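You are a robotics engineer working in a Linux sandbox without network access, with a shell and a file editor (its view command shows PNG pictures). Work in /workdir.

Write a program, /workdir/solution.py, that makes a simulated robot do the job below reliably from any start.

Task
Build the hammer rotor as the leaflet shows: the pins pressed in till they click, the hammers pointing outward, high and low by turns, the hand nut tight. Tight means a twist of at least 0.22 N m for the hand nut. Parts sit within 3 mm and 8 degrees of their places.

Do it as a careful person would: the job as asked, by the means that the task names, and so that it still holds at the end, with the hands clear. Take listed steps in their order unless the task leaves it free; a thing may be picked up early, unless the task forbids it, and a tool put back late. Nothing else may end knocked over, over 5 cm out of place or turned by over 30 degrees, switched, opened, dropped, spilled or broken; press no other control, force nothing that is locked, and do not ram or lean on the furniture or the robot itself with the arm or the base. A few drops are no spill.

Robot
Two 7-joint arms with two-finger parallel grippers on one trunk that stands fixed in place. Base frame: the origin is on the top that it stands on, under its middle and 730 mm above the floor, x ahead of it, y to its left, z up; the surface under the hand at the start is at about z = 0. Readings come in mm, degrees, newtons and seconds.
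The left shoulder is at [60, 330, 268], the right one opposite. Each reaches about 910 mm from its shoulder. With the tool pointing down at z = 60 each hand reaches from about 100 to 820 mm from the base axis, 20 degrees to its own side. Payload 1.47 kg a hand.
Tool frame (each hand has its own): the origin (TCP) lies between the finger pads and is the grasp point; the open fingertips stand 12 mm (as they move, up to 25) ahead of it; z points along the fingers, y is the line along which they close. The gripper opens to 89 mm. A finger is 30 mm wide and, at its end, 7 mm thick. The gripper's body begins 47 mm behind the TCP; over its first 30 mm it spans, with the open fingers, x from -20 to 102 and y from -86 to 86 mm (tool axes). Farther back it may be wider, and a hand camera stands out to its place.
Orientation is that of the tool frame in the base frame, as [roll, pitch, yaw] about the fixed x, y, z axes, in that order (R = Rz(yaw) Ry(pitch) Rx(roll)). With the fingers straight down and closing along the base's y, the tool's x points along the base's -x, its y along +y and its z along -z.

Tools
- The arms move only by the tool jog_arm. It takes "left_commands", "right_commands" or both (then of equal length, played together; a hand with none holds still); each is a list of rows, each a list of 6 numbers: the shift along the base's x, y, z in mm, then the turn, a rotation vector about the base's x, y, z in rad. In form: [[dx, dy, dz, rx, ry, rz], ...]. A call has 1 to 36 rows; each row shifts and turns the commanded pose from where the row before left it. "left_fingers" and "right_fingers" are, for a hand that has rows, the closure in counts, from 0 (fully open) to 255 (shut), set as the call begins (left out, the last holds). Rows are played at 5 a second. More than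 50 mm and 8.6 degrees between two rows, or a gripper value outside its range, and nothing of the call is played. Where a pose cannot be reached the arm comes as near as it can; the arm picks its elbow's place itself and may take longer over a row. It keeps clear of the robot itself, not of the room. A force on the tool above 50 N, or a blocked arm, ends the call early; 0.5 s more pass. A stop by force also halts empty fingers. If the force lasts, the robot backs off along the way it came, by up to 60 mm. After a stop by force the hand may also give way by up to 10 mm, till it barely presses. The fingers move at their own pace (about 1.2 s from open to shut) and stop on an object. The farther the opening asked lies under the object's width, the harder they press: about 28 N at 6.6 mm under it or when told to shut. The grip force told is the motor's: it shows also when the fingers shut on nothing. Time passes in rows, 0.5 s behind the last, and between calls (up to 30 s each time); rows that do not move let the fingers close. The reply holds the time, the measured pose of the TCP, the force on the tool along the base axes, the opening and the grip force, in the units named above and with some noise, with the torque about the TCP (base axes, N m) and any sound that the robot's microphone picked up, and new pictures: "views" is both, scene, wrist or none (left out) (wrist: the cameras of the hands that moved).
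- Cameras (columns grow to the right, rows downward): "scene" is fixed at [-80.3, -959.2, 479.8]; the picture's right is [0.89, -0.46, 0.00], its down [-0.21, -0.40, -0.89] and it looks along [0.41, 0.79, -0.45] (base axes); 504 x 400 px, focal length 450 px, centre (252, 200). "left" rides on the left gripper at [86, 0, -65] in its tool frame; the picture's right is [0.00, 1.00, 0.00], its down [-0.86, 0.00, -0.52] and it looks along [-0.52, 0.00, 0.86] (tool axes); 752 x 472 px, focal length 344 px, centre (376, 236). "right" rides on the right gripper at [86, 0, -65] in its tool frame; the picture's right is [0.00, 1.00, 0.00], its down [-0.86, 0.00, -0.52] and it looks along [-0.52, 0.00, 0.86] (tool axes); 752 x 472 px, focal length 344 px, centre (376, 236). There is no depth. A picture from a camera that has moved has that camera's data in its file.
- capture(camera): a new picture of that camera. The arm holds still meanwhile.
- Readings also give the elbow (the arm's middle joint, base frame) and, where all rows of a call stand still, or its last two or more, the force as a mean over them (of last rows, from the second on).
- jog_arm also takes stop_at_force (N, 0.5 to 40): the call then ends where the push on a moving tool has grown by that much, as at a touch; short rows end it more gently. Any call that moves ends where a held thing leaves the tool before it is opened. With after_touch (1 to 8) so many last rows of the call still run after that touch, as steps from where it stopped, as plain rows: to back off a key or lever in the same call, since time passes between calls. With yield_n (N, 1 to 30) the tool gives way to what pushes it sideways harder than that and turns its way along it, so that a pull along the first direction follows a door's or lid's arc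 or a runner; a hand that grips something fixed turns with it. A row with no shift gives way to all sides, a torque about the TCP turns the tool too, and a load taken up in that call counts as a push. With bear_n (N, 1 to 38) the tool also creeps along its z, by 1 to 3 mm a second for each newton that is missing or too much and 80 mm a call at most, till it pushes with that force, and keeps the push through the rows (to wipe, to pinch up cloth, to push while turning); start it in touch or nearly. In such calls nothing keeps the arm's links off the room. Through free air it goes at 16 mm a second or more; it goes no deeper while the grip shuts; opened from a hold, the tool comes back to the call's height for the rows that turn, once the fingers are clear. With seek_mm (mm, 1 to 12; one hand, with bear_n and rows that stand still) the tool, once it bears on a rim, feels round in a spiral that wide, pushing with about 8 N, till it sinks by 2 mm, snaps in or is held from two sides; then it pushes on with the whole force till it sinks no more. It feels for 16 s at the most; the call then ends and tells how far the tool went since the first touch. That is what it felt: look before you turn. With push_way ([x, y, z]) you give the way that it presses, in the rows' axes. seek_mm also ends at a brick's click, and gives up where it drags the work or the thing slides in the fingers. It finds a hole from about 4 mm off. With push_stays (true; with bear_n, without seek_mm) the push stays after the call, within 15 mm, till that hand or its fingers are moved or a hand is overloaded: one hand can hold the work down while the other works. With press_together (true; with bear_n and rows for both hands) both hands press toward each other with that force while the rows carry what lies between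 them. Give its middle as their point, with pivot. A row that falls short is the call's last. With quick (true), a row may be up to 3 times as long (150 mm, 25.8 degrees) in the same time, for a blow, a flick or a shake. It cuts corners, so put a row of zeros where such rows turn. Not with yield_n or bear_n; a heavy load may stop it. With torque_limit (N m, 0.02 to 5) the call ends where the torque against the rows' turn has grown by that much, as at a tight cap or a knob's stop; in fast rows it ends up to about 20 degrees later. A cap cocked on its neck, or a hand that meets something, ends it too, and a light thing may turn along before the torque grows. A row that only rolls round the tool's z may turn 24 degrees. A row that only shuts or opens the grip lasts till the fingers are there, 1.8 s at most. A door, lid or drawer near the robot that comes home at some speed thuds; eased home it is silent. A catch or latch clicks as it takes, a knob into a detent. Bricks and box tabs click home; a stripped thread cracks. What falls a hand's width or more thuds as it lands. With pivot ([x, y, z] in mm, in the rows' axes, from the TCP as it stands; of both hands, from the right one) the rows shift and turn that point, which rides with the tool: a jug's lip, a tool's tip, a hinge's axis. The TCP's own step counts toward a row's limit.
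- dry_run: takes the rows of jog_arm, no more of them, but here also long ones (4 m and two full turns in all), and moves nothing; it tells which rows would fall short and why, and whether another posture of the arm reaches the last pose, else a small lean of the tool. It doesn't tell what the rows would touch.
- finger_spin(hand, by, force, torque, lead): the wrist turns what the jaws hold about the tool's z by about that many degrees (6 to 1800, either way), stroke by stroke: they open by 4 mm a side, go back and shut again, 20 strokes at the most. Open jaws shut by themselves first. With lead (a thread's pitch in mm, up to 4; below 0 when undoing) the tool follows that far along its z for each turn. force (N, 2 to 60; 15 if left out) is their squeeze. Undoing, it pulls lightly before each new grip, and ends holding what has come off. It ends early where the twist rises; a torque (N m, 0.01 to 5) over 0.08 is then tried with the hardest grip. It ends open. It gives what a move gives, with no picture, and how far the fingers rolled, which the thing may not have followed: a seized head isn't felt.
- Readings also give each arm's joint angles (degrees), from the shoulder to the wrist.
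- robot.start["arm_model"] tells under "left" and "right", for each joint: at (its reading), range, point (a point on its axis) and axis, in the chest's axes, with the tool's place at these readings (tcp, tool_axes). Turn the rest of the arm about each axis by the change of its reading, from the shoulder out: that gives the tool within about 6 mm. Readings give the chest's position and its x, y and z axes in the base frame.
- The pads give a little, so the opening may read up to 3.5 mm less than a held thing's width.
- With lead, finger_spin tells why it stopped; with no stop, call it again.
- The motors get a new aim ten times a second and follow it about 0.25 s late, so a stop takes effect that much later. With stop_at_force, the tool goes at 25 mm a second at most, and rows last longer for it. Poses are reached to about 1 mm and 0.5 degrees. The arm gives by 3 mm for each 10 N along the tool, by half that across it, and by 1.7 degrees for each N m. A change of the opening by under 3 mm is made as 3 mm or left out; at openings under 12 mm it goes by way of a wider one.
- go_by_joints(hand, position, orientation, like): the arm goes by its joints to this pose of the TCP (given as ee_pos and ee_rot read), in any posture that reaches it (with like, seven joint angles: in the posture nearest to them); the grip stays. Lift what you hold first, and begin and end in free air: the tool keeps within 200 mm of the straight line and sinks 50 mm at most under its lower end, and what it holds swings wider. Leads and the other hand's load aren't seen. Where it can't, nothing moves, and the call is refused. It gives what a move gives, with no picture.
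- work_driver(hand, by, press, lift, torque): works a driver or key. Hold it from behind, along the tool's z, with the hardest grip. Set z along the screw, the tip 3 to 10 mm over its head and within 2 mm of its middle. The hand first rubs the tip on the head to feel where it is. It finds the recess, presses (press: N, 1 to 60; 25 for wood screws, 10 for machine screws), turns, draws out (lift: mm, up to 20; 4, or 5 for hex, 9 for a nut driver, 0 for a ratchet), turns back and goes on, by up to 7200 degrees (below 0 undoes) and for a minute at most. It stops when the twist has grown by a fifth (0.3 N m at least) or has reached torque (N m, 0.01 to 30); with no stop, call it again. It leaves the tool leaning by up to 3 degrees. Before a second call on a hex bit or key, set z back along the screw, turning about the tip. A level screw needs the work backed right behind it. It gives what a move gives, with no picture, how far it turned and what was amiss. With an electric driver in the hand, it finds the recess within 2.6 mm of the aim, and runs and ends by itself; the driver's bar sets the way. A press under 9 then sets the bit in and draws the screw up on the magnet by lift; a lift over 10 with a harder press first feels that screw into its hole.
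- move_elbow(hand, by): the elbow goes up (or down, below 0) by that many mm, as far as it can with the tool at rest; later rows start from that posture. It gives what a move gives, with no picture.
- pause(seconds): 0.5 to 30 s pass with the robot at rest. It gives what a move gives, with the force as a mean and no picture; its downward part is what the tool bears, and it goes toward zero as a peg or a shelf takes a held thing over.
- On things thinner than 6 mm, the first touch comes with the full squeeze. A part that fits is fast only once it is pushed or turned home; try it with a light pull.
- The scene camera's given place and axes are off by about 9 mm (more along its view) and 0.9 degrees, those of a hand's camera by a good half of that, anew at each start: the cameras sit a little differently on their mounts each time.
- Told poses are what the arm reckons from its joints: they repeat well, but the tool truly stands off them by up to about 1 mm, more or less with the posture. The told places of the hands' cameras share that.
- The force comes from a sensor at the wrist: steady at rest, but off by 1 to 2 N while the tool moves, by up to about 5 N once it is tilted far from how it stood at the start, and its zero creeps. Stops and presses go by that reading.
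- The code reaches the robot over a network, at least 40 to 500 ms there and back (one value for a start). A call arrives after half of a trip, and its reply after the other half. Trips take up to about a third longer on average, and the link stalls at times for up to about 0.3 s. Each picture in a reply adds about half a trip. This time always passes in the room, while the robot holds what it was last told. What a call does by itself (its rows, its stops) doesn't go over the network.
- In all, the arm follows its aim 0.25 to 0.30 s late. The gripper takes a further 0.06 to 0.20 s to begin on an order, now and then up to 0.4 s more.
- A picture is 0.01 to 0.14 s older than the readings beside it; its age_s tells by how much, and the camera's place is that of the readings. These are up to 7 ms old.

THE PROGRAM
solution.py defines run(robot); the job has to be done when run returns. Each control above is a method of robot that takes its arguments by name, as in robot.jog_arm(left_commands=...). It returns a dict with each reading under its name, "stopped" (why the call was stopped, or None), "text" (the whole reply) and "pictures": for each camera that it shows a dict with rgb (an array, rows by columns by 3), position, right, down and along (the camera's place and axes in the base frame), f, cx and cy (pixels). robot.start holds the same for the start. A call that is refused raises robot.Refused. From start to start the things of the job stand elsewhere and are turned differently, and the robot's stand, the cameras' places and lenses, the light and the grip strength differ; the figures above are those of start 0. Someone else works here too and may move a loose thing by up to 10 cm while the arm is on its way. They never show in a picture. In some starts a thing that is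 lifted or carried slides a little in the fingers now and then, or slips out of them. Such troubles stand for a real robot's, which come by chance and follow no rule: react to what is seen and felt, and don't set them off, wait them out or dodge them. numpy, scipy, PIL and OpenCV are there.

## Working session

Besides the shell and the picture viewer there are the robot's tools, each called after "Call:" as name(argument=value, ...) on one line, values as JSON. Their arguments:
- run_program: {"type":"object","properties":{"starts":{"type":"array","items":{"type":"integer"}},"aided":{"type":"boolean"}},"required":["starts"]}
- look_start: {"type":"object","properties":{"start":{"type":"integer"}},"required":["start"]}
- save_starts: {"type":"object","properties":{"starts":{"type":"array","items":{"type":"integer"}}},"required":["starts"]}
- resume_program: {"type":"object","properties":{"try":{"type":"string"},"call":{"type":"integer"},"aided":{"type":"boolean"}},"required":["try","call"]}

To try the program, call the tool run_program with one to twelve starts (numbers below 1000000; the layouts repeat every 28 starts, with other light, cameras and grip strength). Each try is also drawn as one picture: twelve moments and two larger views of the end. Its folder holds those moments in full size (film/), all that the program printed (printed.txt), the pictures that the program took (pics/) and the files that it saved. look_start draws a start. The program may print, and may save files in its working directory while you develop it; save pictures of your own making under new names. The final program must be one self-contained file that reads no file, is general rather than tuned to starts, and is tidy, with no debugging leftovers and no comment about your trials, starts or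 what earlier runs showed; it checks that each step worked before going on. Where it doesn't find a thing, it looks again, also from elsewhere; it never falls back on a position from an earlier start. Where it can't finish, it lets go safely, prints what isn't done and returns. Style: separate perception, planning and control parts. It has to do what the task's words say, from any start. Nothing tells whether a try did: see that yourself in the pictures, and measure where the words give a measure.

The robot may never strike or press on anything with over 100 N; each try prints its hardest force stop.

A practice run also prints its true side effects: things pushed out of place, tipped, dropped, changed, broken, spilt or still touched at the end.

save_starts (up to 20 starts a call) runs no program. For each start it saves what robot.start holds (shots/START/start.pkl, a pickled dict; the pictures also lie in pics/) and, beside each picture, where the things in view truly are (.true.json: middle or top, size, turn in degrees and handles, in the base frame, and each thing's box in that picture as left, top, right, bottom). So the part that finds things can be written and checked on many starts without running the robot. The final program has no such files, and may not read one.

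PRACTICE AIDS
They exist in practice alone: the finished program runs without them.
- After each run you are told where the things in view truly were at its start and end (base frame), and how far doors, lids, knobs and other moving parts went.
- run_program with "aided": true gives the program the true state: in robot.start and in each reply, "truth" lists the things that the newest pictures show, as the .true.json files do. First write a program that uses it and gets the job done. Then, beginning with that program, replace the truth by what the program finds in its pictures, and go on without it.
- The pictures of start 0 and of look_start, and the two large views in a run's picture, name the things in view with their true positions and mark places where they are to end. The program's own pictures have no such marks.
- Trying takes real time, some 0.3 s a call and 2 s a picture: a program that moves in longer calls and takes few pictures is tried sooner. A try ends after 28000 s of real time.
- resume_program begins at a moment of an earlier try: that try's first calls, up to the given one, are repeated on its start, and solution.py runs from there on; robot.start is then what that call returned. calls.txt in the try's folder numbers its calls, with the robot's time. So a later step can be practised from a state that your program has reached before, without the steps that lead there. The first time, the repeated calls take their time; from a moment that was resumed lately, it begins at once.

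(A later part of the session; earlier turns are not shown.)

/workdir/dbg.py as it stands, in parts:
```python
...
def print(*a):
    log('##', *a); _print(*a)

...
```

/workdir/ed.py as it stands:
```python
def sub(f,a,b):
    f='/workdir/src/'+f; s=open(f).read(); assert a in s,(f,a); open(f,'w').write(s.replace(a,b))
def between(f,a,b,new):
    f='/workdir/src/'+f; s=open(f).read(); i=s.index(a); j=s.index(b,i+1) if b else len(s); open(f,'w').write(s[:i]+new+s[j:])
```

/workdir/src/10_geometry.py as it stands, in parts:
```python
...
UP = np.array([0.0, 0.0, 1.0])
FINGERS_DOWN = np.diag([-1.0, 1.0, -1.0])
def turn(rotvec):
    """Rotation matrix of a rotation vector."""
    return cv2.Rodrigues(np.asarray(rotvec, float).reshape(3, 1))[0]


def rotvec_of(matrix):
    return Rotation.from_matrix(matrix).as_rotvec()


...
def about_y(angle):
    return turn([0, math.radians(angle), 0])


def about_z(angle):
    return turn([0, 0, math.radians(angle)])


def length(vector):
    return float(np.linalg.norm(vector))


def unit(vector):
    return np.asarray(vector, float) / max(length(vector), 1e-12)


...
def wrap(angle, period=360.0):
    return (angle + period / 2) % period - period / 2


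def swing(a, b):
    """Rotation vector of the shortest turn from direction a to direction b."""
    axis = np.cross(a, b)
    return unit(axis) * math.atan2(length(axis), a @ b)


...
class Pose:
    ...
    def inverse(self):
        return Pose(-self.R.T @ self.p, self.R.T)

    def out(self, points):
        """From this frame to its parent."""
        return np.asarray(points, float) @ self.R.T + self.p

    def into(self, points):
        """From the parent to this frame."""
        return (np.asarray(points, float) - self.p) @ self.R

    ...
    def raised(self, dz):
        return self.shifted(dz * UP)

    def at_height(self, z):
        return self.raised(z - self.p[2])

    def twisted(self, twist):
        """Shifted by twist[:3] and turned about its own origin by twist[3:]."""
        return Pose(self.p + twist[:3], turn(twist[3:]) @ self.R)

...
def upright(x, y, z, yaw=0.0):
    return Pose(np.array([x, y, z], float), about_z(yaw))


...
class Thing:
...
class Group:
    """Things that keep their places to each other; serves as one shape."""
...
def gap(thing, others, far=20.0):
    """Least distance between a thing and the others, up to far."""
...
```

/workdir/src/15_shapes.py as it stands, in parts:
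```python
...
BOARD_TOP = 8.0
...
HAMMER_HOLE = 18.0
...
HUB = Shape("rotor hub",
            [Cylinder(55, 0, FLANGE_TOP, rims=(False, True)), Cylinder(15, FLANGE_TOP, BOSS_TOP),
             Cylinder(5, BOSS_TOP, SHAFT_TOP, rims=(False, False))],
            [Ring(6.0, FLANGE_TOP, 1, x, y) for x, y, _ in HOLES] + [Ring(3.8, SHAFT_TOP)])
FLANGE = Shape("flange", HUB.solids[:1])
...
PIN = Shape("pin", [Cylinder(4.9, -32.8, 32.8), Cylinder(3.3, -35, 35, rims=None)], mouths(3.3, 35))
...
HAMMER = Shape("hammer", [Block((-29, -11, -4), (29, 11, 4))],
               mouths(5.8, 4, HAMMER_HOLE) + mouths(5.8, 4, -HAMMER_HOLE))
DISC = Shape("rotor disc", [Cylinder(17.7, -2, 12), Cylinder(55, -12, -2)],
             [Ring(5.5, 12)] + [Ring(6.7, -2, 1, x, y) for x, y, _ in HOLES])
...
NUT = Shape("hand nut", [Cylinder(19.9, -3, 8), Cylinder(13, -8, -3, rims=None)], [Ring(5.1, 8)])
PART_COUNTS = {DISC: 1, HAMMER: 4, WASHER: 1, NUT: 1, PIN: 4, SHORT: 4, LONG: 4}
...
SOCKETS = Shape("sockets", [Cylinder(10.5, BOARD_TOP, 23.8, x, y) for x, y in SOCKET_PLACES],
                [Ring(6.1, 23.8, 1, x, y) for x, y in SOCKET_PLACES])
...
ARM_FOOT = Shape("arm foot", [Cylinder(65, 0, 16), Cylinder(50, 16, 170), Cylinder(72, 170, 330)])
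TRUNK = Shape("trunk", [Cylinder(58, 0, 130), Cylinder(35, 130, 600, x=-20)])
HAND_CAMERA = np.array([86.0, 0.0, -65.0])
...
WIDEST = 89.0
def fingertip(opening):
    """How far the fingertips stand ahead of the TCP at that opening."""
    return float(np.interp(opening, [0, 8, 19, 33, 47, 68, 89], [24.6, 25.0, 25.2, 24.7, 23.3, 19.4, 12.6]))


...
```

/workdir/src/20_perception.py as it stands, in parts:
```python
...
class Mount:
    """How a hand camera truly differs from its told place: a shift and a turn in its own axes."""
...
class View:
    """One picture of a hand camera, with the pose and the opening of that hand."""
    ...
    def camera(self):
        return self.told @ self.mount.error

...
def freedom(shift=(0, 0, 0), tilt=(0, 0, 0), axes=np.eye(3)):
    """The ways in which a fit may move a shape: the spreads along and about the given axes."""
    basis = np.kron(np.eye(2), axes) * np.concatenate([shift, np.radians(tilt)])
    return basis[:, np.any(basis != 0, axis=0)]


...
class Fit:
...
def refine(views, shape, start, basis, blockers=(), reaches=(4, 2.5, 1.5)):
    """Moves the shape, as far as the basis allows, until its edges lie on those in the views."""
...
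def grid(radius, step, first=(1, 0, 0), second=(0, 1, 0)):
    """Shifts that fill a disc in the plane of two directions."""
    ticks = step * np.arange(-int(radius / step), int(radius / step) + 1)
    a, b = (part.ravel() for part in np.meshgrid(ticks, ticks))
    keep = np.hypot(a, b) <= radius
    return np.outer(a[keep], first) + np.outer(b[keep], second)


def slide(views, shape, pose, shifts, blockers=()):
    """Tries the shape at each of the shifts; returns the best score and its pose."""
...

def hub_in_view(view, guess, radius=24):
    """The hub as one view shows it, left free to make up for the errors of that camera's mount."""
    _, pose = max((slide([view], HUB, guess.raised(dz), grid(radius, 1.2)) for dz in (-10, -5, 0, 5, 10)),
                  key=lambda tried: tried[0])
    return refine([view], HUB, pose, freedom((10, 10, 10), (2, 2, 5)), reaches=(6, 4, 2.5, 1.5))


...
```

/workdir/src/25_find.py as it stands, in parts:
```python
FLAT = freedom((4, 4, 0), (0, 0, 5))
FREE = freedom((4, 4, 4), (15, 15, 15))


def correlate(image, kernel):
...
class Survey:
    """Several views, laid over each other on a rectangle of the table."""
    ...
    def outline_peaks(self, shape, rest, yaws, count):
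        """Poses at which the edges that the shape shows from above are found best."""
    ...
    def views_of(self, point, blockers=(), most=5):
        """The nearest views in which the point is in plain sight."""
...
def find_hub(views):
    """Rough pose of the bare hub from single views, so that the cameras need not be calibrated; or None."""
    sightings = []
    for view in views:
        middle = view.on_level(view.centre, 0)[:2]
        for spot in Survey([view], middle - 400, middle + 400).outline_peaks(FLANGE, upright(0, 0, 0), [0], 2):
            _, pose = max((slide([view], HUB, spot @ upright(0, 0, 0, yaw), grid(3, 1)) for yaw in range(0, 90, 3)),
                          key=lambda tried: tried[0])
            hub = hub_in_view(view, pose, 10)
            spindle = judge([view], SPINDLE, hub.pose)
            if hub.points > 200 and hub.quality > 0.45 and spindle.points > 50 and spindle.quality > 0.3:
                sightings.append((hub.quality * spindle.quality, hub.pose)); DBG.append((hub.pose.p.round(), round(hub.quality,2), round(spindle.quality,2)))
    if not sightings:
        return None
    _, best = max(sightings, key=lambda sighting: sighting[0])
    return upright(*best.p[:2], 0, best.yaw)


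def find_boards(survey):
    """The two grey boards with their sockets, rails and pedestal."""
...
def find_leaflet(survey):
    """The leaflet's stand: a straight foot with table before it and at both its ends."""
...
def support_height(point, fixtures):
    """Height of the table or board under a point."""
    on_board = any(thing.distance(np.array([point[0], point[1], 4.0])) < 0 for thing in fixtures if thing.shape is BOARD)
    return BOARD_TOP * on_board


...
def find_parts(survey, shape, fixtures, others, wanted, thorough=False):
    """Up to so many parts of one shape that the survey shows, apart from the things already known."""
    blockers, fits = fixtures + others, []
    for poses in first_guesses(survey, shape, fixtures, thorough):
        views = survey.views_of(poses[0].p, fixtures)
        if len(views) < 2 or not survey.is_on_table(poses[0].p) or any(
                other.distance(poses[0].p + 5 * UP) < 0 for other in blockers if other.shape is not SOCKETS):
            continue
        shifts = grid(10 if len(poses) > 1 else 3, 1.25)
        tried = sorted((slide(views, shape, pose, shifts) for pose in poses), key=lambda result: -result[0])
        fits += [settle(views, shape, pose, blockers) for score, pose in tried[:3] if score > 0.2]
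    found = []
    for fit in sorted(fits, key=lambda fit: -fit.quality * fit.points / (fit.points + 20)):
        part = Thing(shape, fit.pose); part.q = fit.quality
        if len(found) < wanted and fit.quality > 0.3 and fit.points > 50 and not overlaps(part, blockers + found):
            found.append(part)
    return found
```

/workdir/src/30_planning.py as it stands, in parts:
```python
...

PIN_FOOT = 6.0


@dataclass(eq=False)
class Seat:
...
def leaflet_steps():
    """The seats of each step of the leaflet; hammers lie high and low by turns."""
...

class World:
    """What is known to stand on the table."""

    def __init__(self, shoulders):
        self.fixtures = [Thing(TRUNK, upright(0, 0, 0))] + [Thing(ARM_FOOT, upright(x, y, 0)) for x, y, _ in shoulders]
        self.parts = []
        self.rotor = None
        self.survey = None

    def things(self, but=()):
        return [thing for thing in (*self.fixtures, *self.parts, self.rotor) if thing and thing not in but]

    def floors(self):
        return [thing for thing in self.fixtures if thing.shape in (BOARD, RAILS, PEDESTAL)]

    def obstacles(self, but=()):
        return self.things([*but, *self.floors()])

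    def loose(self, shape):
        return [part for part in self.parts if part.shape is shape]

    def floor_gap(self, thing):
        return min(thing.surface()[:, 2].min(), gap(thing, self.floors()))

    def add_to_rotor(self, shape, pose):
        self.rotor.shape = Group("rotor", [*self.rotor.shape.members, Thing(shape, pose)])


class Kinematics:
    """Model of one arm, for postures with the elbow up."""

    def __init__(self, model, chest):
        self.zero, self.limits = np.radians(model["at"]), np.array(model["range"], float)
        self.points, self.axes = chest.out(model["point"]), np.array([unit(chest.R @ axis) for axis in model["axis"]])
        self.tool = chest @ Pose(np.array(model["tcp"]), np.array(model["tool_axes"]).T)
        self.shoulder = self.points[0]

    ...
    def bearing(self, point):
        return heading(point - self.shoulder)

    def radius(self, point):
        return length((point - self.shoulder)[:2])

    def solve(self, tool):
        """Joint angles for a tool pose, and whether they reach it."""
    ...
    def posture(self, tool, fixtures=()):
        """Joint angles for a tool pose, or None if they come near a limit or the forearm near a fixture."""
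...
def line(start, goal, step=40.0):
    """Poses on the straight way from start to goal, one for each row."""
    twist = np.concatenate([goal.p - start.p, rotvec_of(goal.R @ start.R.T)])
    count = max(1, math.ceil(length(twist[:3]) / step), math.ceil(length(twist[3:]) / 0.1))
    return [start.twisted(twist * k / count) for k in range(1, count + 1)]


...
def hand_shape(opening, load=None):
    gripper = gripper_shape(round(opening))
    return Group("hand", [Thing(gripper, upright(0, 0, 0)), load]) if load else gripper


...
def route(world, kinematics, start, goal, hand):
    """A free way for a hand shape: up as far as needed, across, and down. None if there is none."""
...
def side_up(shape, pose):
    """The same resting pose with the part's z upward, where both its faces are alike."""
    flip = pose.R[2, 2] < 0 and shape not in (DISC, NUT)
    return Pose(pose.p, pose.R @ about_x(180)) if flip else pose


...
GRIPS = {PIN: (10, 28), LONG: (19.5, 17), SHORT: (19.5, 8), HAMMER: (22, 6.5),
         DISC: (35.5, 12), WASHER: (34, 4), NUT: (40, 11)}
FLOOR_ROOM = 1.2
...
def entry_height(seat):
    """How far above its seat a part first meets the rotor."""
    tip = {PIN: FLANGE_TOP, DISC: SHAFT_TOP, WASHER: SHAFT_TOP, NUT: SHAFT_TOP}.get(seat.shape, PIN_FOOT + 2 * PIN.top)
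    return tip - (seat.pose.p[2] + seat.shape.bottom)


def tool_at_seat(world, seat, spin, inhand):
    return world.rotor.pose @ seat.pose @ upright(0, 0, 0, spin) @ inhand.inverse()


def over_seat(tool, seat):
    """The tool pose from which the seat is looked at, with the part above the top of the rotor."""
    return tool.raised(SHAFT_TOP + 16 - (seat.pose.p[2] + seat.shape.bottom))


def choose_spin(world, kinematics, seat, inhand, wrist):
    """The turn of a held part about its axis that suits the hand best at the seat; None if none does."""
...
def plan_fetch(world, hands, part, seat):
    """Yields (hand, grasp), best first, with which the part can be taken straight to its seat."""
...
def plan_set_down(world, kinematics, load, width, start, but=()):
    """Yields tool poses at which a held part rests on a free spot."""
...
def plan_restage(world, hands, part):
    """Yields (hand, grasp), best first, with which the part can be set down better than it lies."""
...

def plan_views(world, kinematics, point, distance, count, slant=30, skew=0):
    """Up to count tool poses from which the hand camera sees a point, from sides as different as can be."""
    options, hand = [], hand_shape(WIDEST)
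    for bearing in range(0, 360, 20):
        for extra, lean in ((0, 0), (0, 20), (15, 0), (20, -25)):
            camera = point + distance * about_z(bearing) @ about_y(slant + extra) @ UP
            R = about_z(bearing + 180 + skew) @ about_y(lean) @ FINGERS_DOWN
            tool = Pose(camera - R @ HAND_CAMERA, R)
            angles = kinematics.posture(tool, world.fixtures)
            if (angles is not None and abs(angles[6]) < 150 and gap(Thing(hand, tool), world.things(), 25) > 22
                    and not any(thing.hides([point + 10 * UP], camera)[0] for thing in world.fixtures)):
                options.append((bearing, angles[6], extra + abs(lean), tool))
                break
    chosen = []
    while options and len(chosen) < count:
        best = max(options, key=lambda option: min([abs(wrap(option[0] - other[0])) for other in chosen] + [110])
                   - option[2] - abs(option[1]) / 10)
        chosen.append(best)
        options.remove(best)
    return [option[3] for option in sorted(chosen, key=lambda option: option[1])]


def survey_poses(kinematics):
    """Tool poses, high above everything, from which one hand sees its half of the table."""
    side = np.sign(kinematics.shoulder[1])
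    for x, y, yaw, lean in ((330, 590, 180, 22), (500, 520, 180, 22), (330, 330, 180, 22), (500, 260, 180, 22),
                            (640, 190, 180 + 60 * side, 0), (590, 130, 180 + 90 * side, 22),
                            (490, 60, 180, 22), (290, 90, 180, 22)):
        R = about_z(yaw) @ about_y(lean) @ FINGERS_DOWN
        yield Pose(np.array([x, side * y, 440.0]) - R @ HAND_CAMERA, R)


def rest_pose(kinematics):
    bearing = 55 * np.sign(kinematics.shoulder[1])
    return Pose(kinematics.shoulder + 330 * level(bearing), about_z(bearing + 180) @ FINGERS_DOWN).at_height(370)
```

```bash
cd /workdir && cp -r src src_bak1 && python3 - <<'EOF'
from ed import *
sub('25_find.py','; DBG.append((hub.pose.p.round(), round(hub.quality,2), round(spindle.quality,2)))','')
sub('25_find.py','part = Thing(shape, fit.pose); part.q = fit.quality','part = Thing(shape, fit.pose)')
sub('25_find.py','fit.quality > 0.3 and fit.points > 50','fit.quality > SEEN and fit.points > 50')
sub('25_find.py','FREE = freedom((4, 4, 4), (15, 15, 15))\n','FREE = freedom((4, 4, 4), (15, 15, 15))\nSEEN = 0.35\n')
open('src/25_find.py','a').write('''
def best_slide(views, shape, poses, shifts, blockers=()):
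    """The one of the poses, with the one of the shifts, at which the views show the shape best."""
    return max((slide(views, shape, pose, shifts, blockers) for pose in poses), key=lambda tried: tried[0])[1]


def track(views, thing, blockers=(), radius=12):
    """Fit of a thing that is looked for on its support, within radius of where it was."""
    shifted = best_slide(views, thing.shape, [thing.pose], grid(radius, 1), blockers)
    stayed, moved = (refine(views, thing.shape, pose, FLAT, blockers, (5, 3, 1.5)) for pose in (thing.pose, shifted))
    return moved if moved.quality > stayed.quality + 0.06 else stayed


def find_rotor(survey, rotor):
    """Fit of the partly built rotor, wherever the survey shows it."""
    plate = next((member for member in rotor.shape.members if member.shape is DISC), Thing(FLANGE, upright(0, 0, 0)))
    fits = [track(survey.views_of(rotor.pose.p + 40 * UP, most=3), rotor)]
    for spot in survey.outline_peaks(plate.shape, plate.pose, [0], 3):
        views = survey.views_of(spot.p, most=3)
        pose = best_slide(views, rotor.shape, [upright(*spot.p[:2], 0, yaw) for yaw in range(0, 180, 3)], grid(3, 1))
        fits += [refine(views, rotor.shape, pose @ upright(0, 0, 0, quarter), FLAT) for quarter in (0, 90, 180, 270)]
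    return max(fits, key=lambda fit: fit.quality * (fit.points > 200) - abs(wrap(fit.pose.yaw - rotor.pose.yaw)) / 9000)


def find_load(view, load, blockers):
    """Fit, in the tool frame, of the held part; its pose stays as it was unless it is seen to have slid."""
    start, (x, y, z) = view.tool @ load.pose, view.tool.R.T
    tipped = [Pose(start.p, turn(math.radians(angle) * y) @ start.R) for angle in range(-36, 37, 6)]
    shifted = best_slide([view], load.shape, tipped, grid(14, 0.7, x, z), blockers)
    basis = freedom((2, 0.5, 2), (1, 5, 1), view.tool.R)
    stayed, moved = (refine([view], load.shape, pose, basis, blockers) for pose in (start, shifted))
    fit = moved if moved.quality > stayed.quality + 0.08 else stayed
    across = (fit.pose.p - start.p) @ np.cross(y, unit(start.p - view.camera.p))
    slid = abs(across) > 1.3 or length(swing(fit.pose.R[:, 2], start.R[:, 2])) > math.radians(3.5)
    return replace(fit, pose=view.tool.inverse() @ fit.pose if slid else load.pose)


def find_seated(views, world, seat):
    """Fit, in the hub's frame, of the part on a seat; a hammer may have swung and sagged on its pin."""
    hub, others = world.rotor.pose, [Thing(world.rotor_shape(but=seat), world.rotor.pose)]
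    pose = hub @ seat.pose
    if seat.shape is HAMMER:
        poses = [hub @ swung(seat, angle, sag) for angle in range(-90, 91, 2) for sag in (0, 4, 8)]
        pose = best_slide(views, HAMMER, poses, grid(1, 1), others)
    fit = refine(views, seat.shape, pose, freedom((1, 1, 2), (3, 3, 4), pose.R), others, (5, 3, 1.5))
    return replace(fit, pose=hub.inverse() @ fit.pose)

''')
sub('25_find.py','''            _, pose = max((slide([view], HUB, spot @ upright(0, 0, 0, yaw), grid(3, 1)) for yaw in range(0, 90, 3)),
                          key=lambda tried: tried[0])
''','''            pose = best_slide([view], HUB, [spot @ upright(0, 0, 0, yaw) for yaw in range(0, 90, 3)], grid(3, 1))
''')
s=open('src/25_find.py').read(); i=s.index('def best_slide'); j=s.index('def track'); bs=s[i:j]; open('src/25_find.py','w').write(s[:i]+s[j:])
sub('20_perception.py','def hub_in_view',bs+'def hub_in_view')
sub('20_perception.py','''    _, pose = max((slide([view], HUB, guess.raised(dz), grid(radius, 1.2)) for dz in (-10, -5, 0, 5, 10)),
                  key=lambda tried: tried[0])
''','''    pose = best_slide([view], HUB, [guess.raised(dz) for dz in (-10, -5, 0, 5, 10)], grid(radius, 1.2))
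''')
# planning
sub('30_planning.py','PIN_FOOT = 6.0\n','PIN_FOOT = 6.0\nNUT_TRAVEL = 9.0\nNUT_PITCH = 1.5\n')
sub('30_planning.py','class World:','''def swung(seat, angle, sag=0.0):
    """Pose of a hammer that has swung about its pin, and sagged over the rim of its spacer."""
    return (seat.pose @ upright(-HAMMER_HOLE, 0, 0, angle) @ Pose(np.array([8.0, 0, -4]), about_y(sag))
            @ upright(HAMMER_HOLE - 8, 0, 4))


class World:''')
between('30_planning.py','        self.fixtures = [Thing(TRUNK','    def things(','''        self.body = [Thing(TRUNK, upright(0, 0, 0))] + [Thing(ARM_FOOT, upright(x, y, 0)) for x, y, _ in shoulders]
        self.fixtures = list(self.body)
        self.parts = []
        self.mounted = {}
        self.rotor = None
        self.survey = None

''')
between('30_planning.py','    def add_to_rotor','class Kinematics','''    def missing(self, shape):
        return PART_COUNTS[shape] - len(self.loose(shape)) - sum(seat.shape is shape for seat in self.mounted)

    def rotor_shape(self, but=None):
        return Group("rotor", [Thing(HUB, upright(0, 0, 0))]
                     + [Thing(seat.shape, pose) for seat, pose in self.mounted.items() if seat is not but])

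    def mount(self, seat, pose):
        self.mounted[seat] = pose
        self.rotor.shape = self.rotor_shape()


''')
between('30_planning.py','def survey_poses','def rest_pose','''def survey_poses(kinematics, second_look):
    """Tool poses, high above everything, from which one hand sees its half of the table."""
    first = ((330, 590, 0, 22), (500, 520, 0, 22), (330, 330, 0, 22), (500, 260, 0, 22),
             (640, 190, 60, 0), (575, 135, 90, 22), (490, 60, 0, 22), (290, 90, 0, 22))
    second = ((280, 680, -20, 5), (440, 620, -40, 10), (580, 400, -70, 10), (390, 400, 0, 5),
              (430, 160, 80, 10), (540, 10, 130, 5), (330, 170, 10, 5), (270, 0, 30, 5))
    side = np.sign(kinematics.shoulder[1])
    for x, y, yaw, lean in second if second_look else first:
        R = about_z(180 + side * yaw) @ about_y(lean) @ FINGERS_DOWN
        yield Pose(np.array([x, side * y, 440.0]) - R @ HAND_CAMERA, R)


''')
sub('30_planning.py','def plan_views(','''def plan_swing(world, kinematics, seat):
    """Tool poses that take a hammer by its outer end and swing it outward; None if the arm cannot."""
    error = wrap(world.mounted[seat].yaw - seat.pose.yaw)
    for yaw in (180, 0):
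        hold = Pose(np.array([20, 0, fingertip(GRIPS[HAMMER][0]) - 6]), about_z(yaw) @ FINGERS_DOWN)
        arc = [world.rotor.pose @ swung(seat, angle) @ hold for angle in np.linspace(error, 0, int(abs(error) / 3) + 2)]
        others = world.things([world.rotor]) + [Thing(world.rotor_shape(but=seat), world.rotor.pose)]
        if all(kinematics.posture(tool, world.fixtures) is not None and gap(Thing(hand_shape(38), tool), others, 4) > 2
               for tool in arc):
            return arc
    return None


def plan_stroke(world, kinematics, nut):
    """The tool pose on the nut at which the longest free clockwise stroke begins, and that stroke's angle."""
    width, depth = GRIPS[NUT]
    place, middle = nut.p + (NUT.top - depth + fingertip(width)) * UP, kinematics.bearing(nut.p)
    tools = [Pose(place, about_z(middle - angle) @ FINGERS_DOWN) for angle in range(-160, 161, 10)]

    def is_free(tool):
        return (kinematics.posture(tool, world.fixtures) is not None
                and gap(Thing(hand_shape(width + 10), tool), world.things([world.rotor])) > 15)

    run = max((list(run) for free, run in itertools.groupby(tools, is_free) if free), key=len, default=tools[:1])
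    return run[0], 10 * (len(run) - 1)


def plan_views(''')
EOF
cat > src/40_control.py <<'EOF'

# ======================================================================================
# Control: moving the hands, and the skills that work by touch
# ======================================================================================

TIGHT = 0.22


class Mishap(Exception):
    """A step did not go as meant; it may be tried again."""


class Hand:
    """One arm with its gripper and camera. aim is the commanded pose, pose the measured one."""

    def __init__(self, robot, side):
        self.robot, self.side = robot, side
        chest = Pose(np.array(robot.start["chest position"]), np.array(robot.start["chest axes"]).T)
        self.kinematics = Kinematics(robot.start["arm_model"][side], chest)
        self.mount = Mount()
        self.load, self.load_width = None, 0.0
        self.parked = self.heard_click = False
        self.read(robot.start)
        self.aim = self.pose

    def read(self, reply):
        self.pose = Pose(np.array(reply[f"{self.side}_ee_pos"], float),
                         Rotation.from_euler("xyz", reply[f"{self.side}_ee_rot"], degrees=True).as_matrix())
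        self.angles = np.array(reply[f"{self.side}_joint angles"])
        self.elbow = np.array(reply[f"{self.side}_elbow"])
        self.torque = np.array(reply[f"{self.side}_torque"])
        self.opening = reply[f"{self.side}_grip_width"]
        self.stopped = reply["stopped"]
        self.heard_click |= any(sound in reply["text"].partition("heard:")[2] for sound in ("snap", "click"))
        if self.opening < 2:
            self.load = None

    def ask(self, control, **arguments):
        try:
            return getattr(self.robot, control)(**arguments)
        except self.robot.Refused as refusal:
            raise Mishap(f"the robot refused a move: {refusal}") from refusal

    def jog(self, rows, opening=None, **options):
        if opening is not None:
            options[f"{self.side}_fingers"] = round(255 * (1 - min(max(opening / WIDEST, 0), 1)))
        reply = self.ask("jog_arm", **{f"{self.side}_commands": rows}, **options)
        self.read(reply)
        return reply

    def rows(self, poses):
        return [[*map(float, b.p - a.p), *map(float, rotvec_of(b.R @ a.R.T))] for a, b in zip([self.aim] + poses, poses)]

    def play(self, poses, opening=None, **options):
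        """Moves through the poses, one a row; returns whether it got to their end without a stop."""
        self.parked = False
        for first in range(0, len(poses), 36):
            batch = poses[first:first + 36]
            way = unit(batch[-1].p - self.aim.p)
            self.jog(self.rows(batch), opening, **options)
            self.aim = batch[-1]
            if self.stopped:
                self.aim = self.aim.shifted(way * (way @ (self.pose.p - self.aim.p)))
            self.follow_reading(trust=1.0 if "bear_n" in options else 0.0 if self.stopped else 0.4)
            if self.stopped:
                return False
        return True

    def follow_reading(self, trust):
        """Draws the reckoned aim toward the measured pose, wholly where the arm fell short of it."""
        miss = np.concatenate([self.pose.p - self.aim.p, rotvec_of(self.pose.R @ self.aim.R.T)])
        short = length(miss[:3]) > (1.8 if trust else 3) or length(miss[3:]) > 0.03
        self.aim = self.aim.twisted(miss * (1.0 if short else trust))

    def can_play(self, poses, onward=()):
        """Asks the robot whether the arm can follow the poses, and go on to the onward ones."""
        sparse = poses[::-max(3, len(poses) // 30 + 1)][::-1] + list(onward)
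        return "fall short" not in self.ask("dry_run", **{f"{self.side}_commands": self.rows(sparse)})["text"]

    def move(self, goal, step=25.0, **options):
        return self.play(line(self.aim, goal, step), **options)

    def feel_to(self, goal, force, speed=20.0):
        """Moves until the push has grown by that force; returns whether it touched something."""
        return not self.move(goal, max(speed / 5, length(goal.p - self.aim.p) / 35), stop_at_force=force)

    def above(self, tool):
        return self.pose.p[2] - tool.p[2]

    def set_opening(self, opening):
        self.jog([[0.0] * 6], opening)

    def look(self):
        reply = self.jog([[0.0] * 6], views="wrist")
        return View(reply["pictures"][self.side], self.mount, self.pose, self.opening)

    def held(self):
        """The load in the base frame, as a list of one thing or none."""
        return [Thing(self.load.shape, self.pose @ self.load.pose)] if self.load else []

    def go_by_joints(self, goal):
        """Goes to a pose in free air, and into the posture that the plans assume."""
        self.read(self.ask("go_by_joints", hand=self.side, position=goal.p.tolist(),
                           orientation=Rotation.from_matrix(goal.R).as_euler("xyz", degrees=True).tolist(),
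                           like=self.kinematics.solve(goal)[0].tolist()))
        self.aim = goal
        self.follow_reading(0.3)


class Crew:
    """Both hands. One works at a time, on planned routes, while the other rests out of its way."""

    def __init__(self, robot):
        self.hands = [Hand(robot, side) for side in ("right", "left")]
        self.world = World([hand.kinematics.shoulder for hand in self.hands])

    def nearest_first(self, point):
        return sorted(self.hands, key=lambda hand: hand.kinematics.radius(point) + 80 * hand.parked)

    def unwind(self, hand):
        """Lifts the hand over everything and brings its arm into the resting posture."""
        rest = rest_pose(hand.kinematics)
        hand.move(hand.aim.at_height(rest.p[2]))
        hand.go_by_joints(rest)
        hand.parked = True

    def playable_route(self, hand, goal, opening, onward):
        shape = hand_shape(hand.opening if opening is None else opening, hand.load)
        poses = route(self.world, hand.kinematics, hand.aim, goal, shape)
        return poses if poses and hand.can_play(poses, onward) else None

    def travel(self, hand, goal, opening=None, onward=()):
        """Takes the hand to the goal; False if there is no way there, or on to the onward poses."""
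        poses = self.playable_route(hand, goal, opening, onward)
        if not hand.parked and not hand.load and (poses is None or hand.elbow[2] < 300):
            self.unwind(hand)
            poses = self.playable_route(hand, goal, opening, onward)
        if poses and (not hand.play(poses, opening) or length(hand.pose.p - goal.p) > 5):
            raise Mishap(f"the {hand.side} arm did not arrive: {hand.stopped or 'it fell short'}")
        return bool(poses)

    def park(self, hand):
        if not hand.parked and not self.travel(hand, rest_pose(hand.kinematics)):
            raise Mishap(f"the {hand.side} arm has no way to its resting place")
        hand.parked = True

    def go(self, hand, goal, opening=None, onward=()):
        """Like travel, once the other arm is out of the way."""
        for other in self.hands:
            if other is not hand:
                self.park(other)
        return self.travel(hand, goal, opening, onward)

    def look_from(self, hand, poses):
        """A view from each of the poses that the arm can get to."""
        return [hand.look() for pose in poses if self.go(hand, pose, None if hand.load else 0)]


def grip(hand, tool, width):
    """Feels its way to a tool pose and closes on a thing of that width."""
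    opening = hand.opening
    if hand.feel_to(tool, 6):
        if length(hand.pose.p - tool.p) > 2.5:
            raise Mishap("the fingers met something on their way in")
        hand.move(hand.aim.raised(FLOOR_ROOM))
    hand.set_opening(0)
    if not width - 3.5 < (found := hand.opening) < width + 2:
        hand.set_opening(opening)
        raise Mishap(f"the fingers closed to {found:.0f} mm instead of {width:.0f} mm")


def release(hand, back):
    """Opens the fingers a little and draws them back along the tool by so far."""
    hand.load = None
    hand.set_opening(max(hand.opening, hand.load_width) + 10)
    hand.move(hand.aim @ upright(0, 0, -back), 15)


def lower_onto(hand, tool, entry, enough):
    """Lowers the load past an entry so far above the tool pose; returns whether it came near enough."""
    if hand.feel_to(tool.raised(entry + 5), 6, 25) and hand.above(tool) > entry + 8:
        return False
    for force in (7, 11):
        if hand.load and hand.above(tool) > min(enough, 2.5):
            hand.feel_to(tool.raised(-6), force, 12)
    if hand.load and hand.above(tool) > max(enough, entry - 4):
        hand.play([hand.aim] * 2, bear_n=8, seek_mm=4, push_way=[0, 0, -1])
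        if hand.load and enough < hand.above(tool) < entry:
            hand.feel_to(hand.aim.at_height(tool.p[2] - 6), 9, 12)
    return hand.above(tool) < enough


def press_pin(hand, top):
    """Presses on a pin with the shut fingertips until it clicks; top is where its upper end belongs."""
    tool = Pose(top + fingertip(0) * UP, about_z(hand.aim.yaw + 180) @ FINGERS_DOWN)
    hand.move(tool.raised(14))
    hand.set_opening(0)
    for force in (22, 32, 39):
        hand.feel_to(tool.raised(-22), force, 6)
        if hand.heard_click:
            break
    home = hand.heard_click or abs(hand.above(tool)) < 0.8
    hand.move(tool.raised(40))
    return home


def screwed(tool, angle):
    """The tool pose after a clockwise turn that follows the nut's thread."""
    return tool @ upright(0, 0, NUT_PITCH * angle / 360, angle)


def turn_tight(hand, tool):
    """Turns a nut that has begun to resist on in small steps; returns the twist that it withstood."""
    twists, held = [], 0.0
    for angle in range(3, 31, 3):
        poses = [screwed(tool, step).at_height(hand.aim.p[2]) for step in (angle - 1.5, angle, angle, angle)]
        hand.play(poses, bear_n=4)
        twists.append(hand.torque[2])
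        if len(twists) >= 3 and (held := max(held, np.median(twists[-3:]))) > 1.4 * TIGHT:
            break
    return held


def screw_down(hand, tool, stroke, travel):
    """Runs the gripped nut down by up to so far, stroke by stroke; returns the twist that it withstood."""
    width, turned, twist = GRIPS[NUT][0], 0.0, 0.0
    angles = np.linspace(0, stroke - 30, math.ceil((stroke - 30) / 22) + 1)
    while True:
        wrist = hand.angles[6]
        ran_free = hand.play([hand.aim] + [screwed(tool, angle) for angle in angles], 0, torque_limit=0.09)
        angle = angles[-1]
        if not ran_free:
            rolled = abs(hand.angles[6] - wrist)
            angle = rolled + wrap(tool.yaw - hand.pose.yaw - rolled)
            twist = turn_tight(hand, screwed(tool, angle))
        hand.set_opening(width + 9)
        twist -= hand.torque[2] * (not ran_free)
        turned += angle + 30 * (not ran_free)
        if twist > 1.1 * TIGHT or turned > 360 * travel / NUT_PITCH:
            return twist
        angle += wrap(tool.yaw - hand.aim.yaw - angle)
        tool = tool.raised(-NUT_PITCH * angle / 360)
        if not hand.play([tool @ upright(0, 0, 0, back) for back in np.linspace(angle, 0, math.ceil(abs(angle) / 22) + 1)]):
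            raise Mishap(f"the hand was stopped at the nut: {hand.stopped}")

EOF
cat > src/50_job.py <<'EOF'

# ======================================================================================
# The job: looking round, and building the rotor step by step
# ======================================================================================

TABLE = ((0, -800), (960, 800))
ATTEMPTS = 5


class Lookout:
    """Keeps the world up to date by taking the hand cameras to where they see it."""

    def __init__(self, crew):
        self.crew, self.world = crew, crew.world

    def survey(self, second_look=False):
        return [view for hand in sorted(self.crew.hands, key=lambda hand: hand.parked)
                for view in self.crew.look_from(hand, survey_poses(hand.kinematics, second_look))]

    def look_round(self, hand, point, distance=300, count=3, skew=0):
        return self.crew.look_from(hand, plan_views(self.world, hand.kinematics, point, distance, count, skew=skew))

    def calibrate(self, hand):
        """Finds the true mount of a hand camera from views of the bare hub."""
        rotor = self.world.rotor
        for _ in range(3):
            point = rotor.pose.p + 40 * UP
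            views = self.look_round(hand, point, 350, 2, 25) + self.look_round(hand, point, 225, 3, -25)
            if len(views) >= 3 and (pose := calibrate(views, rotor.pose)):
                rotor.pose = pose
                return
            rotor.pose = find_hub(views[-2:]) or rotor.pose
        raise Mishap(f"the {hand.side} camera does not see the hub well")

    def get_bearings(self):
        world = self.world
        for hand in self.crew.hands:
            self.crew.unwind(hand)
        views = self.survey()
        if not (hub := find_hub(views) or find_hub(self.survey(second_look=True))):
            raise Mishap("the rotor hub is not to be seen")
        world.rotor = Thing(world.rotor_shape(), hub)
        world.fixtures = world.body + find_leaflet(Survey(views, *TABLE))
        for hand in sorted(self.crew.hands, key=lambda hand: hand.parked):
            self.calibrate(hand)
        self.take_stock(views if length(world.rotor.pose.p - hub.p) < 30 else self.survey())

    def take_stock(self, views):
        """Finds everything in the views, and looks again from elsewhere if something is missing."""
        self.read_table(views)
        if any(map(self.world.missing, PART_COUNTS)):
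            self.read_table(views + self.survey(second_look=True))

    def read_table(self, views):
        world = self.world
        world.survey = survey = Survey(views, *TABLE)
        world.fixtures = world.body + find_boards(survey) + find_leaflet(survey)
        if (fit := find_rotor(survey, world.rotor)).quality > SEEN:
            world.rotor.pose = fit.pose
        world.parts = []
        for thorough, shape in itertools.product((False, True), PART_COUNTS):
            if wanted := world.missing(shape):
                world.parts += find_parts(survey, shape, world.fixtures, world.parts + [world.rotor], wanted, thorough)

    def rotor_is_there(self, views, blockers=()):
        """Corrects the rotor's pose from the views; False if they do not show it about there."""
        fit = track(views, self.world.rotor, blockers)
        if fit.quality > SEEN and fit.points > 100:
            self.world.rotor.pose = fit.pose
            return True
        return False

    def look_for_rotor(self, hand):
        """Finds the rotor from several sides; returns those views."""
        rotor = self.world.rotor
        views = self.look_round(hand, rotor.pose.p + 40 * UP, 310)
        fit = find_rotor(Survey(views, rotor.pose.p[:2] - 200, rotor.pose.p[:2] + 200), rotor) if views else Fit(rotor.pose)
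        if fit.quality < SEEN:
            raise Mishap("the rotor is not where it was")
        rotor.pose = fit.pose
        return views

    def is_seated(self, views, seat):
        """Whether the views show a part on that seat; if so, it counts as part of the rotor from now on."""
        fit = find_seated(views, self.world, seat)
        off = fit.pose.p - (swung(seat, wrap(fit.pose.yaw - seat.pose.yaw), 4) if seat.shape is HAMMER else seat.pose).p
        if fit.quality < SEEN or length(off[:2]) > 3 or not -3 < off[2] < 3.5 + NUT_TRAVEL * (seat.shape is NUT):
            return False
        self.world.mount(seat, {HAMMER: fit.pose, NUT: seat.pose.raised(off[2])}.get(seat.shape, seat.pose))
        return True

    def check_seat(self, hand, seat):
        """Makes sure, from where the hand is or else from all round, that a part sits on its seat."""
        views = [hand.look()]
        if not (self.rotor_is_there(views, [Thing(seat.shape, self.world.rotor.pose @ seat.pose)])
                and self.is_seated(views, seat)):
            views = self.look_for_rotor(hand)
            if not self.is_seated(views, seat):
                raise Mishap("it is not to be seen on its seat")
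        self.watch_hammers(views)

    def watch_hammers(self, views):
        for seat in [seat for seat in self.world.mounted if seat.shape is HAMMER]:
            fit = find_seated(views, self.world, seat)
            if fit.quality > 0.45 and fit.points > 40:
                self.world.mount(seat, fit.pose)


class Job:
    def __init__(self, robot):
        self.crew = Crew(robot)
        self.hands, self.world = self.crew.hands, self.crew.world
        self.lookout = Lookout(self.crew)
        self.seats = [seat for step in leaflet_steps() for seat in step]
        self.clicked = set()
        self.tight = False

    def take(self, hand, part, grasp):
        """Picks up a part from over it; False if it has moved, so that the grasp must be planned anew."""
        fit = track([hand.look()], part, self.world.things([part]))
        if fit.quality < SEEN:
            raise Mishap(f"the {part.shape.name} is not where it was")
        tool, part.pose = fit.pose @ part.pose.inverse() @ grasp.tool, fit.pose
        if length(tool.p - grasp.tool.p) > 3.5:
            return False
        grip(hand, tool, grasp.width)
        self.world.parts.remove(part)
        place = hand.pose.into((tool @ grasp.inhand).p) * [1, 0, 1]
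        hand.load, hand.load_width = Thing(part.shape, Pose(place, grasp.inhand.R)), grasp.width
        if not hand.move(hand.aim.raised(30), 8) or not hand.load:
            raise Mishap(f"the {part.shape.name} did not come up in the fingers")
        return True

    def set_down(self, hand):
        """Puts the load on a free spot, upright if the grasp allows it."""
        load = hand.load
        for tool in itertools.islice(plan_set_down(self.world, hand.kinematics, load, hand.load_width, hand.aim), 12):
            if self.crew.go(hand, tool.raised(30), onward=[tool]):
                if load.shape is PIN and (tool @ load.pose).tilt < 45:
                    lower_onto(hand, tool, SOCKETS.top - BOARD_TOP, 6)
                else:
                    hand.feel_to(tool.raised(-4), 4, 12)
                release(hand, 40)
                pose = side_up(load.shape, tool @ load.pose)
                if pose.R[2, 2] > 0.7:
                    pose = upright(*pose.p[:2], support_height(pose.p, self.world.fixtures) - load.shape.bottom, pose.yaw)
                self.world.parts.append(Thing(load.shape, pose))
                return
        raise Mishap(f"there is no room to set the {load.shape.name} down")

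    def go_to_part(self, seat):
        """Takes a hand over the handiest part for a seat; returns hand, part, grasp, and whether it suits the seat."""
        world = self.world
        parts = sorted(world.loose(seat.shape), key=lambda part: part.pose.tilt + length(part.pose.p - world.rotor.pose.p) / 100)
        for suits, part in itertools.product((True, False), parts):
            plans = plan_fetch(world, self.hands, part, seat) if suits else plan_restage(world, self.hands, part)
            for hand, grasp in itertools.islice(plans, 8):
                if self.crew.go(hand, grasp.hover, grasp.opening, [grasp.tool, grasp.tool.raised(30)]):
                    return hand, part, grasp, suits
        raise Mishap(f"no {seat.shape.name} {'can be reached' if parts else 'is to be seen'}")

    def fetch(self, seat):
        """Returns a hand that holds a part for the seat; a part that lies badly is first set down better."""
        for _ in range(6):
            hand, part, grasp, suits = self.go_to_part(seat)
            if self.take(hand, part, grasp):
                if suits:
                    return hand
                self.set_down(hand)
        raise Mishap(f"no {seat.shape.name} could be taken the right way up")

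    def line_up(self, hand, seat):
        """Brings the load over its seat, as the camera sees both; returns the tool pose that seats it."""
        world = self.world
        for _ in range(4):
            load = hand.load
            spin = load and choose_spin(world, hand.kinematics, seat, load.pose, hand.angles[6])
            planned = spin is not None and tool_at_seat(world, seat, spin, load.pose)
            if not planned or not self.crew.go(hand, over_seat(planned, seat), onward=[planned]):
                raise Mishap("the hand cannot bring it to its seat")
            view = hand.look()
            fit = find_load(view, load, [world.rotor])
            if not hand.load or fit.quality < SEEN:
                raise Mishap("it does not lie in the fingers as it did")
            load.pose = fit.pose
            if not self.lookout.rotor_is_there([view], hand.held()):
                self.lookout.look_for_rotor(hand)
            elif length(((tool := tool_at_seat(world, seat, spin, load.pose)).p - planned.p)[:2]) < 3:
                return tool
        raise Mishap("the part and its seat do not stay in line")

    def put_on(self, hand, seat):
        """Lowers the load onto its seat and lets go of it there."""
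        rest, enough = {NUT: (NUT_TRAVEL, 1.6), PIN: (2, 4)}.get(seat.shape, (0, 6))
        for _ in range(3):
            tool = self.line_up(hand, seat)
            hand.heard_click = False
            if lower_onto(hand, tool.raised(rest), entry_height(seat) - rest, enough) or not hand.load:
                break
            hand.feel_to(hand.aim.at_height(over_seat(tool, seat).p[2]), 12, 25)
        else:
            raise Mishap("it does not go onto its seat")
        if hand.load and seat.shape is PIN and not hand.heard_click:
            hand.feel_to(hand.aim.raised(-12), 14, 6)
        if hand.load and seat.shape is NUT:
            self.start_thread(hand)
        release(hand, max(140 - hand.pose.p[2], 35))
        if hand.heard_click:
            self.clicked.add(seat)

    def start_thread(self, hand):
        """Turns the held nut about the shaft as far as the wrist allows, so that its thread catches."""
        hub, poses = self.world.rotor.pose, []
        for angle in range(8, 200, 8):
            pose = hub @ upright(0, 0, -NUT_PITCH * angle / 360, -angle) @ hub.inverse() @ hand.aim
            if (hand.kinematics.posture(pose, self.world.fixtures) is None
                    or gap(Thing(hand_shape(hand.opening + 10), pose), self.world.fixtures) < 15):
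                break
            poses.append(pose)
        hand.play(poses, torque_limit=0.15)

    def fill(self, seat):
        if seat not in self.world.mounted:
            hand = self.fetch(seat)
            self.put_on(hand, seat)
            self.lookout.check_seat(hand, seat)
        if seat.shape is PIN and seat not in self.clicked:
            self.press_home(seat)
        self.point_hammers()

    def press_home(self, seat):
        top = self.world.rotor.pose.out(seat.pose.p + PIN.top * UP)
        for hand in sorted(self.hands, key=lambda hand: hand.parked):
            tool = Pose(top + 64 * UP, about_z(hand.aim.yaw + 180) @ FINGERS_DOWN)
            hand.heard_click = False
            if (length(hand.pose.p - tool.p) < 10 or self.crew.go(hand, tool)) and press_pin(hand, top):
                self.clicked.add(seat)
                return
        raise Mishap("it does not click home")

    def point_hammers(self):
        """Swings each hammer that has turned on its pin outward again."""
        for seat in [seat for seat in self.world.mounted if seat.shape is HAMMER]:
            for attempt in itertools.count():
                if abs(wrap(self.world.mounted[seat].yaw - seat.pose.yaw)) < (5 if attempt < 3 else 7.5):
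                    break
                if attempt == 3:
                    raise Mishap(f"{seat.label} does not point outward")
                self.swing_hammer(seat)

    def swing_hammer(self, seat):
        for hand in self.crew.nearest_first(self.world.rotor.pose.p):
            arc = plan_swing(self.world, hand.kinematics, seat)
            if arc and self.crew.go(hand, arc[0].at_height(150), 38, arc[::len(arc) - 1]):
                if not hand.feel_to(arc[0], 5, 25):
                    hand.set_opening(GRIPS[HAMMER][0] + 2.5)
                    hand.play(arc[1:], stop_at_force=10)
                    hand.set_opening(38)
                hand.move(hand.aim.at_height(150))
                self.lookout.check_seat(hand, seat)
                return

    def tighten(self, seat):
        """Screws the nut down until it withstands the twist, and looks whether it lies on the washer."""
        world = self.world
        for hand in self.crew.nearest_first(world.rotor.pose.p):
            tool, stroke = plan_stroke(world, hand.kinematics, world.rotor.pose @ world.mounted[seat])
            onward = [screwed(tool, angle) for angle in np.linspace(0, stroke, 4)]
            if stroke >= 70 and self.crew.go(hand, tool.raised(35), GRIPS[NUT][0] + 14, onward):
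                break
        else:
            raise Mishap("no hand can turn it")
        before = world.rotor.pose
        if not self.lookout.rotor_is_there([hand.look()]):
            raise Mishap("the rotor is not where it was")
        tool = tool.shifted(world.rotor.pose.p - before.p)
        grip(hand, tool, GRIPS[NUT][0])
        twist = screw_down(hand, tool, stroke, world.mounted[seat].p[2] - seat.pose.p[2] + 3)
        hand.move(hand.aim.raised(35))
        world.mount(seat, seat.pose)
        views = self.lookout.look_for_rotor(hand)
        self.lookout.watch_hammers(views)
        if not self.lookout.is_seated(views, seat) or world.mounted[seat].p[2] > seat.pose.p[2] + 2.5:
            raise Mishap("it does not lie on the washer")
        if twist < TIGHT:
            raise Mishap(f"it withstood only {twist:.2f} N m")
        self.tight = True
        print(f"The hand nut withstood {twist:.2f} N m.")

    def finish(self, seat):
        if not self.tight:
            self.tighten(seat)
        self.point_hammers()

    def recover(self):
        """Frees the hands and looks at everything afresh, closely where the trouble was."""
        hand = min(self.hands, key=lambda hand: hand.parked)
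        place = hand.pose.at_height(20).p
        if hand.load:
            self.set_down(hand)
        if all(hand.mount.known for hand in self.hands):
            self.lookout.take_stock(self.lookout.look_round(hand, place) + self.lookout.survey())

    def persist(self, label, step, *arguments):
        """Does a step, and after a mishap tries it again from a fresh look at things."""
        for attempt in range(ATTEMPTS):
            try:
                if attempt:
                    self.recover()
                return step(*arguments)
            except Mishap as mishap:
                print(f"{label}: {mishap}")
        raise Mishap(f"Gave up at: {label}")

    def build(self):
        self.persist("first look", self.lookout.get_bearings)
        for seat in self.seats:
            self.persist(seat.label, self.fill, seat)
        self.persist("tightening the hand nut", self.finish, self.seats[-1])

    def clear_hands(self):
        """Lets go of anything held where it cannot fall, and takes the arms out of the way."""
        for hand in self.hands:
            with suppress(Mishap):
                if hand.load:
                    self.set_down(hand)
            with suppress(Mishap):
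                if hand.load:
                    hand.feel_to(hand.aim.at_height(0), 4, 25)
                    release(hand, 40)
                self.crew.park(hand)

    def undone(self):
        return ([f"{seat.label} is not on the rotor" for seat in self.seats if seat not in self.world.mounted]
                + [f"{seat.label} has not clicked" for seat in self.world.mounted
                   if seat.shape is PIN and seat not in self.clicked]
                + ["the hand nut is not tight"] * (not self.tight))


def run(robot):
    job = Job(robot)
    try:
        job.build()
        print("The rotor is built.")
    except Mishap as mishap:
        print(mishap, *job.undone(), sep="\nNot done: ")
    finally:
        job.clear_hands()
EOF
```

```text
(no output)
```

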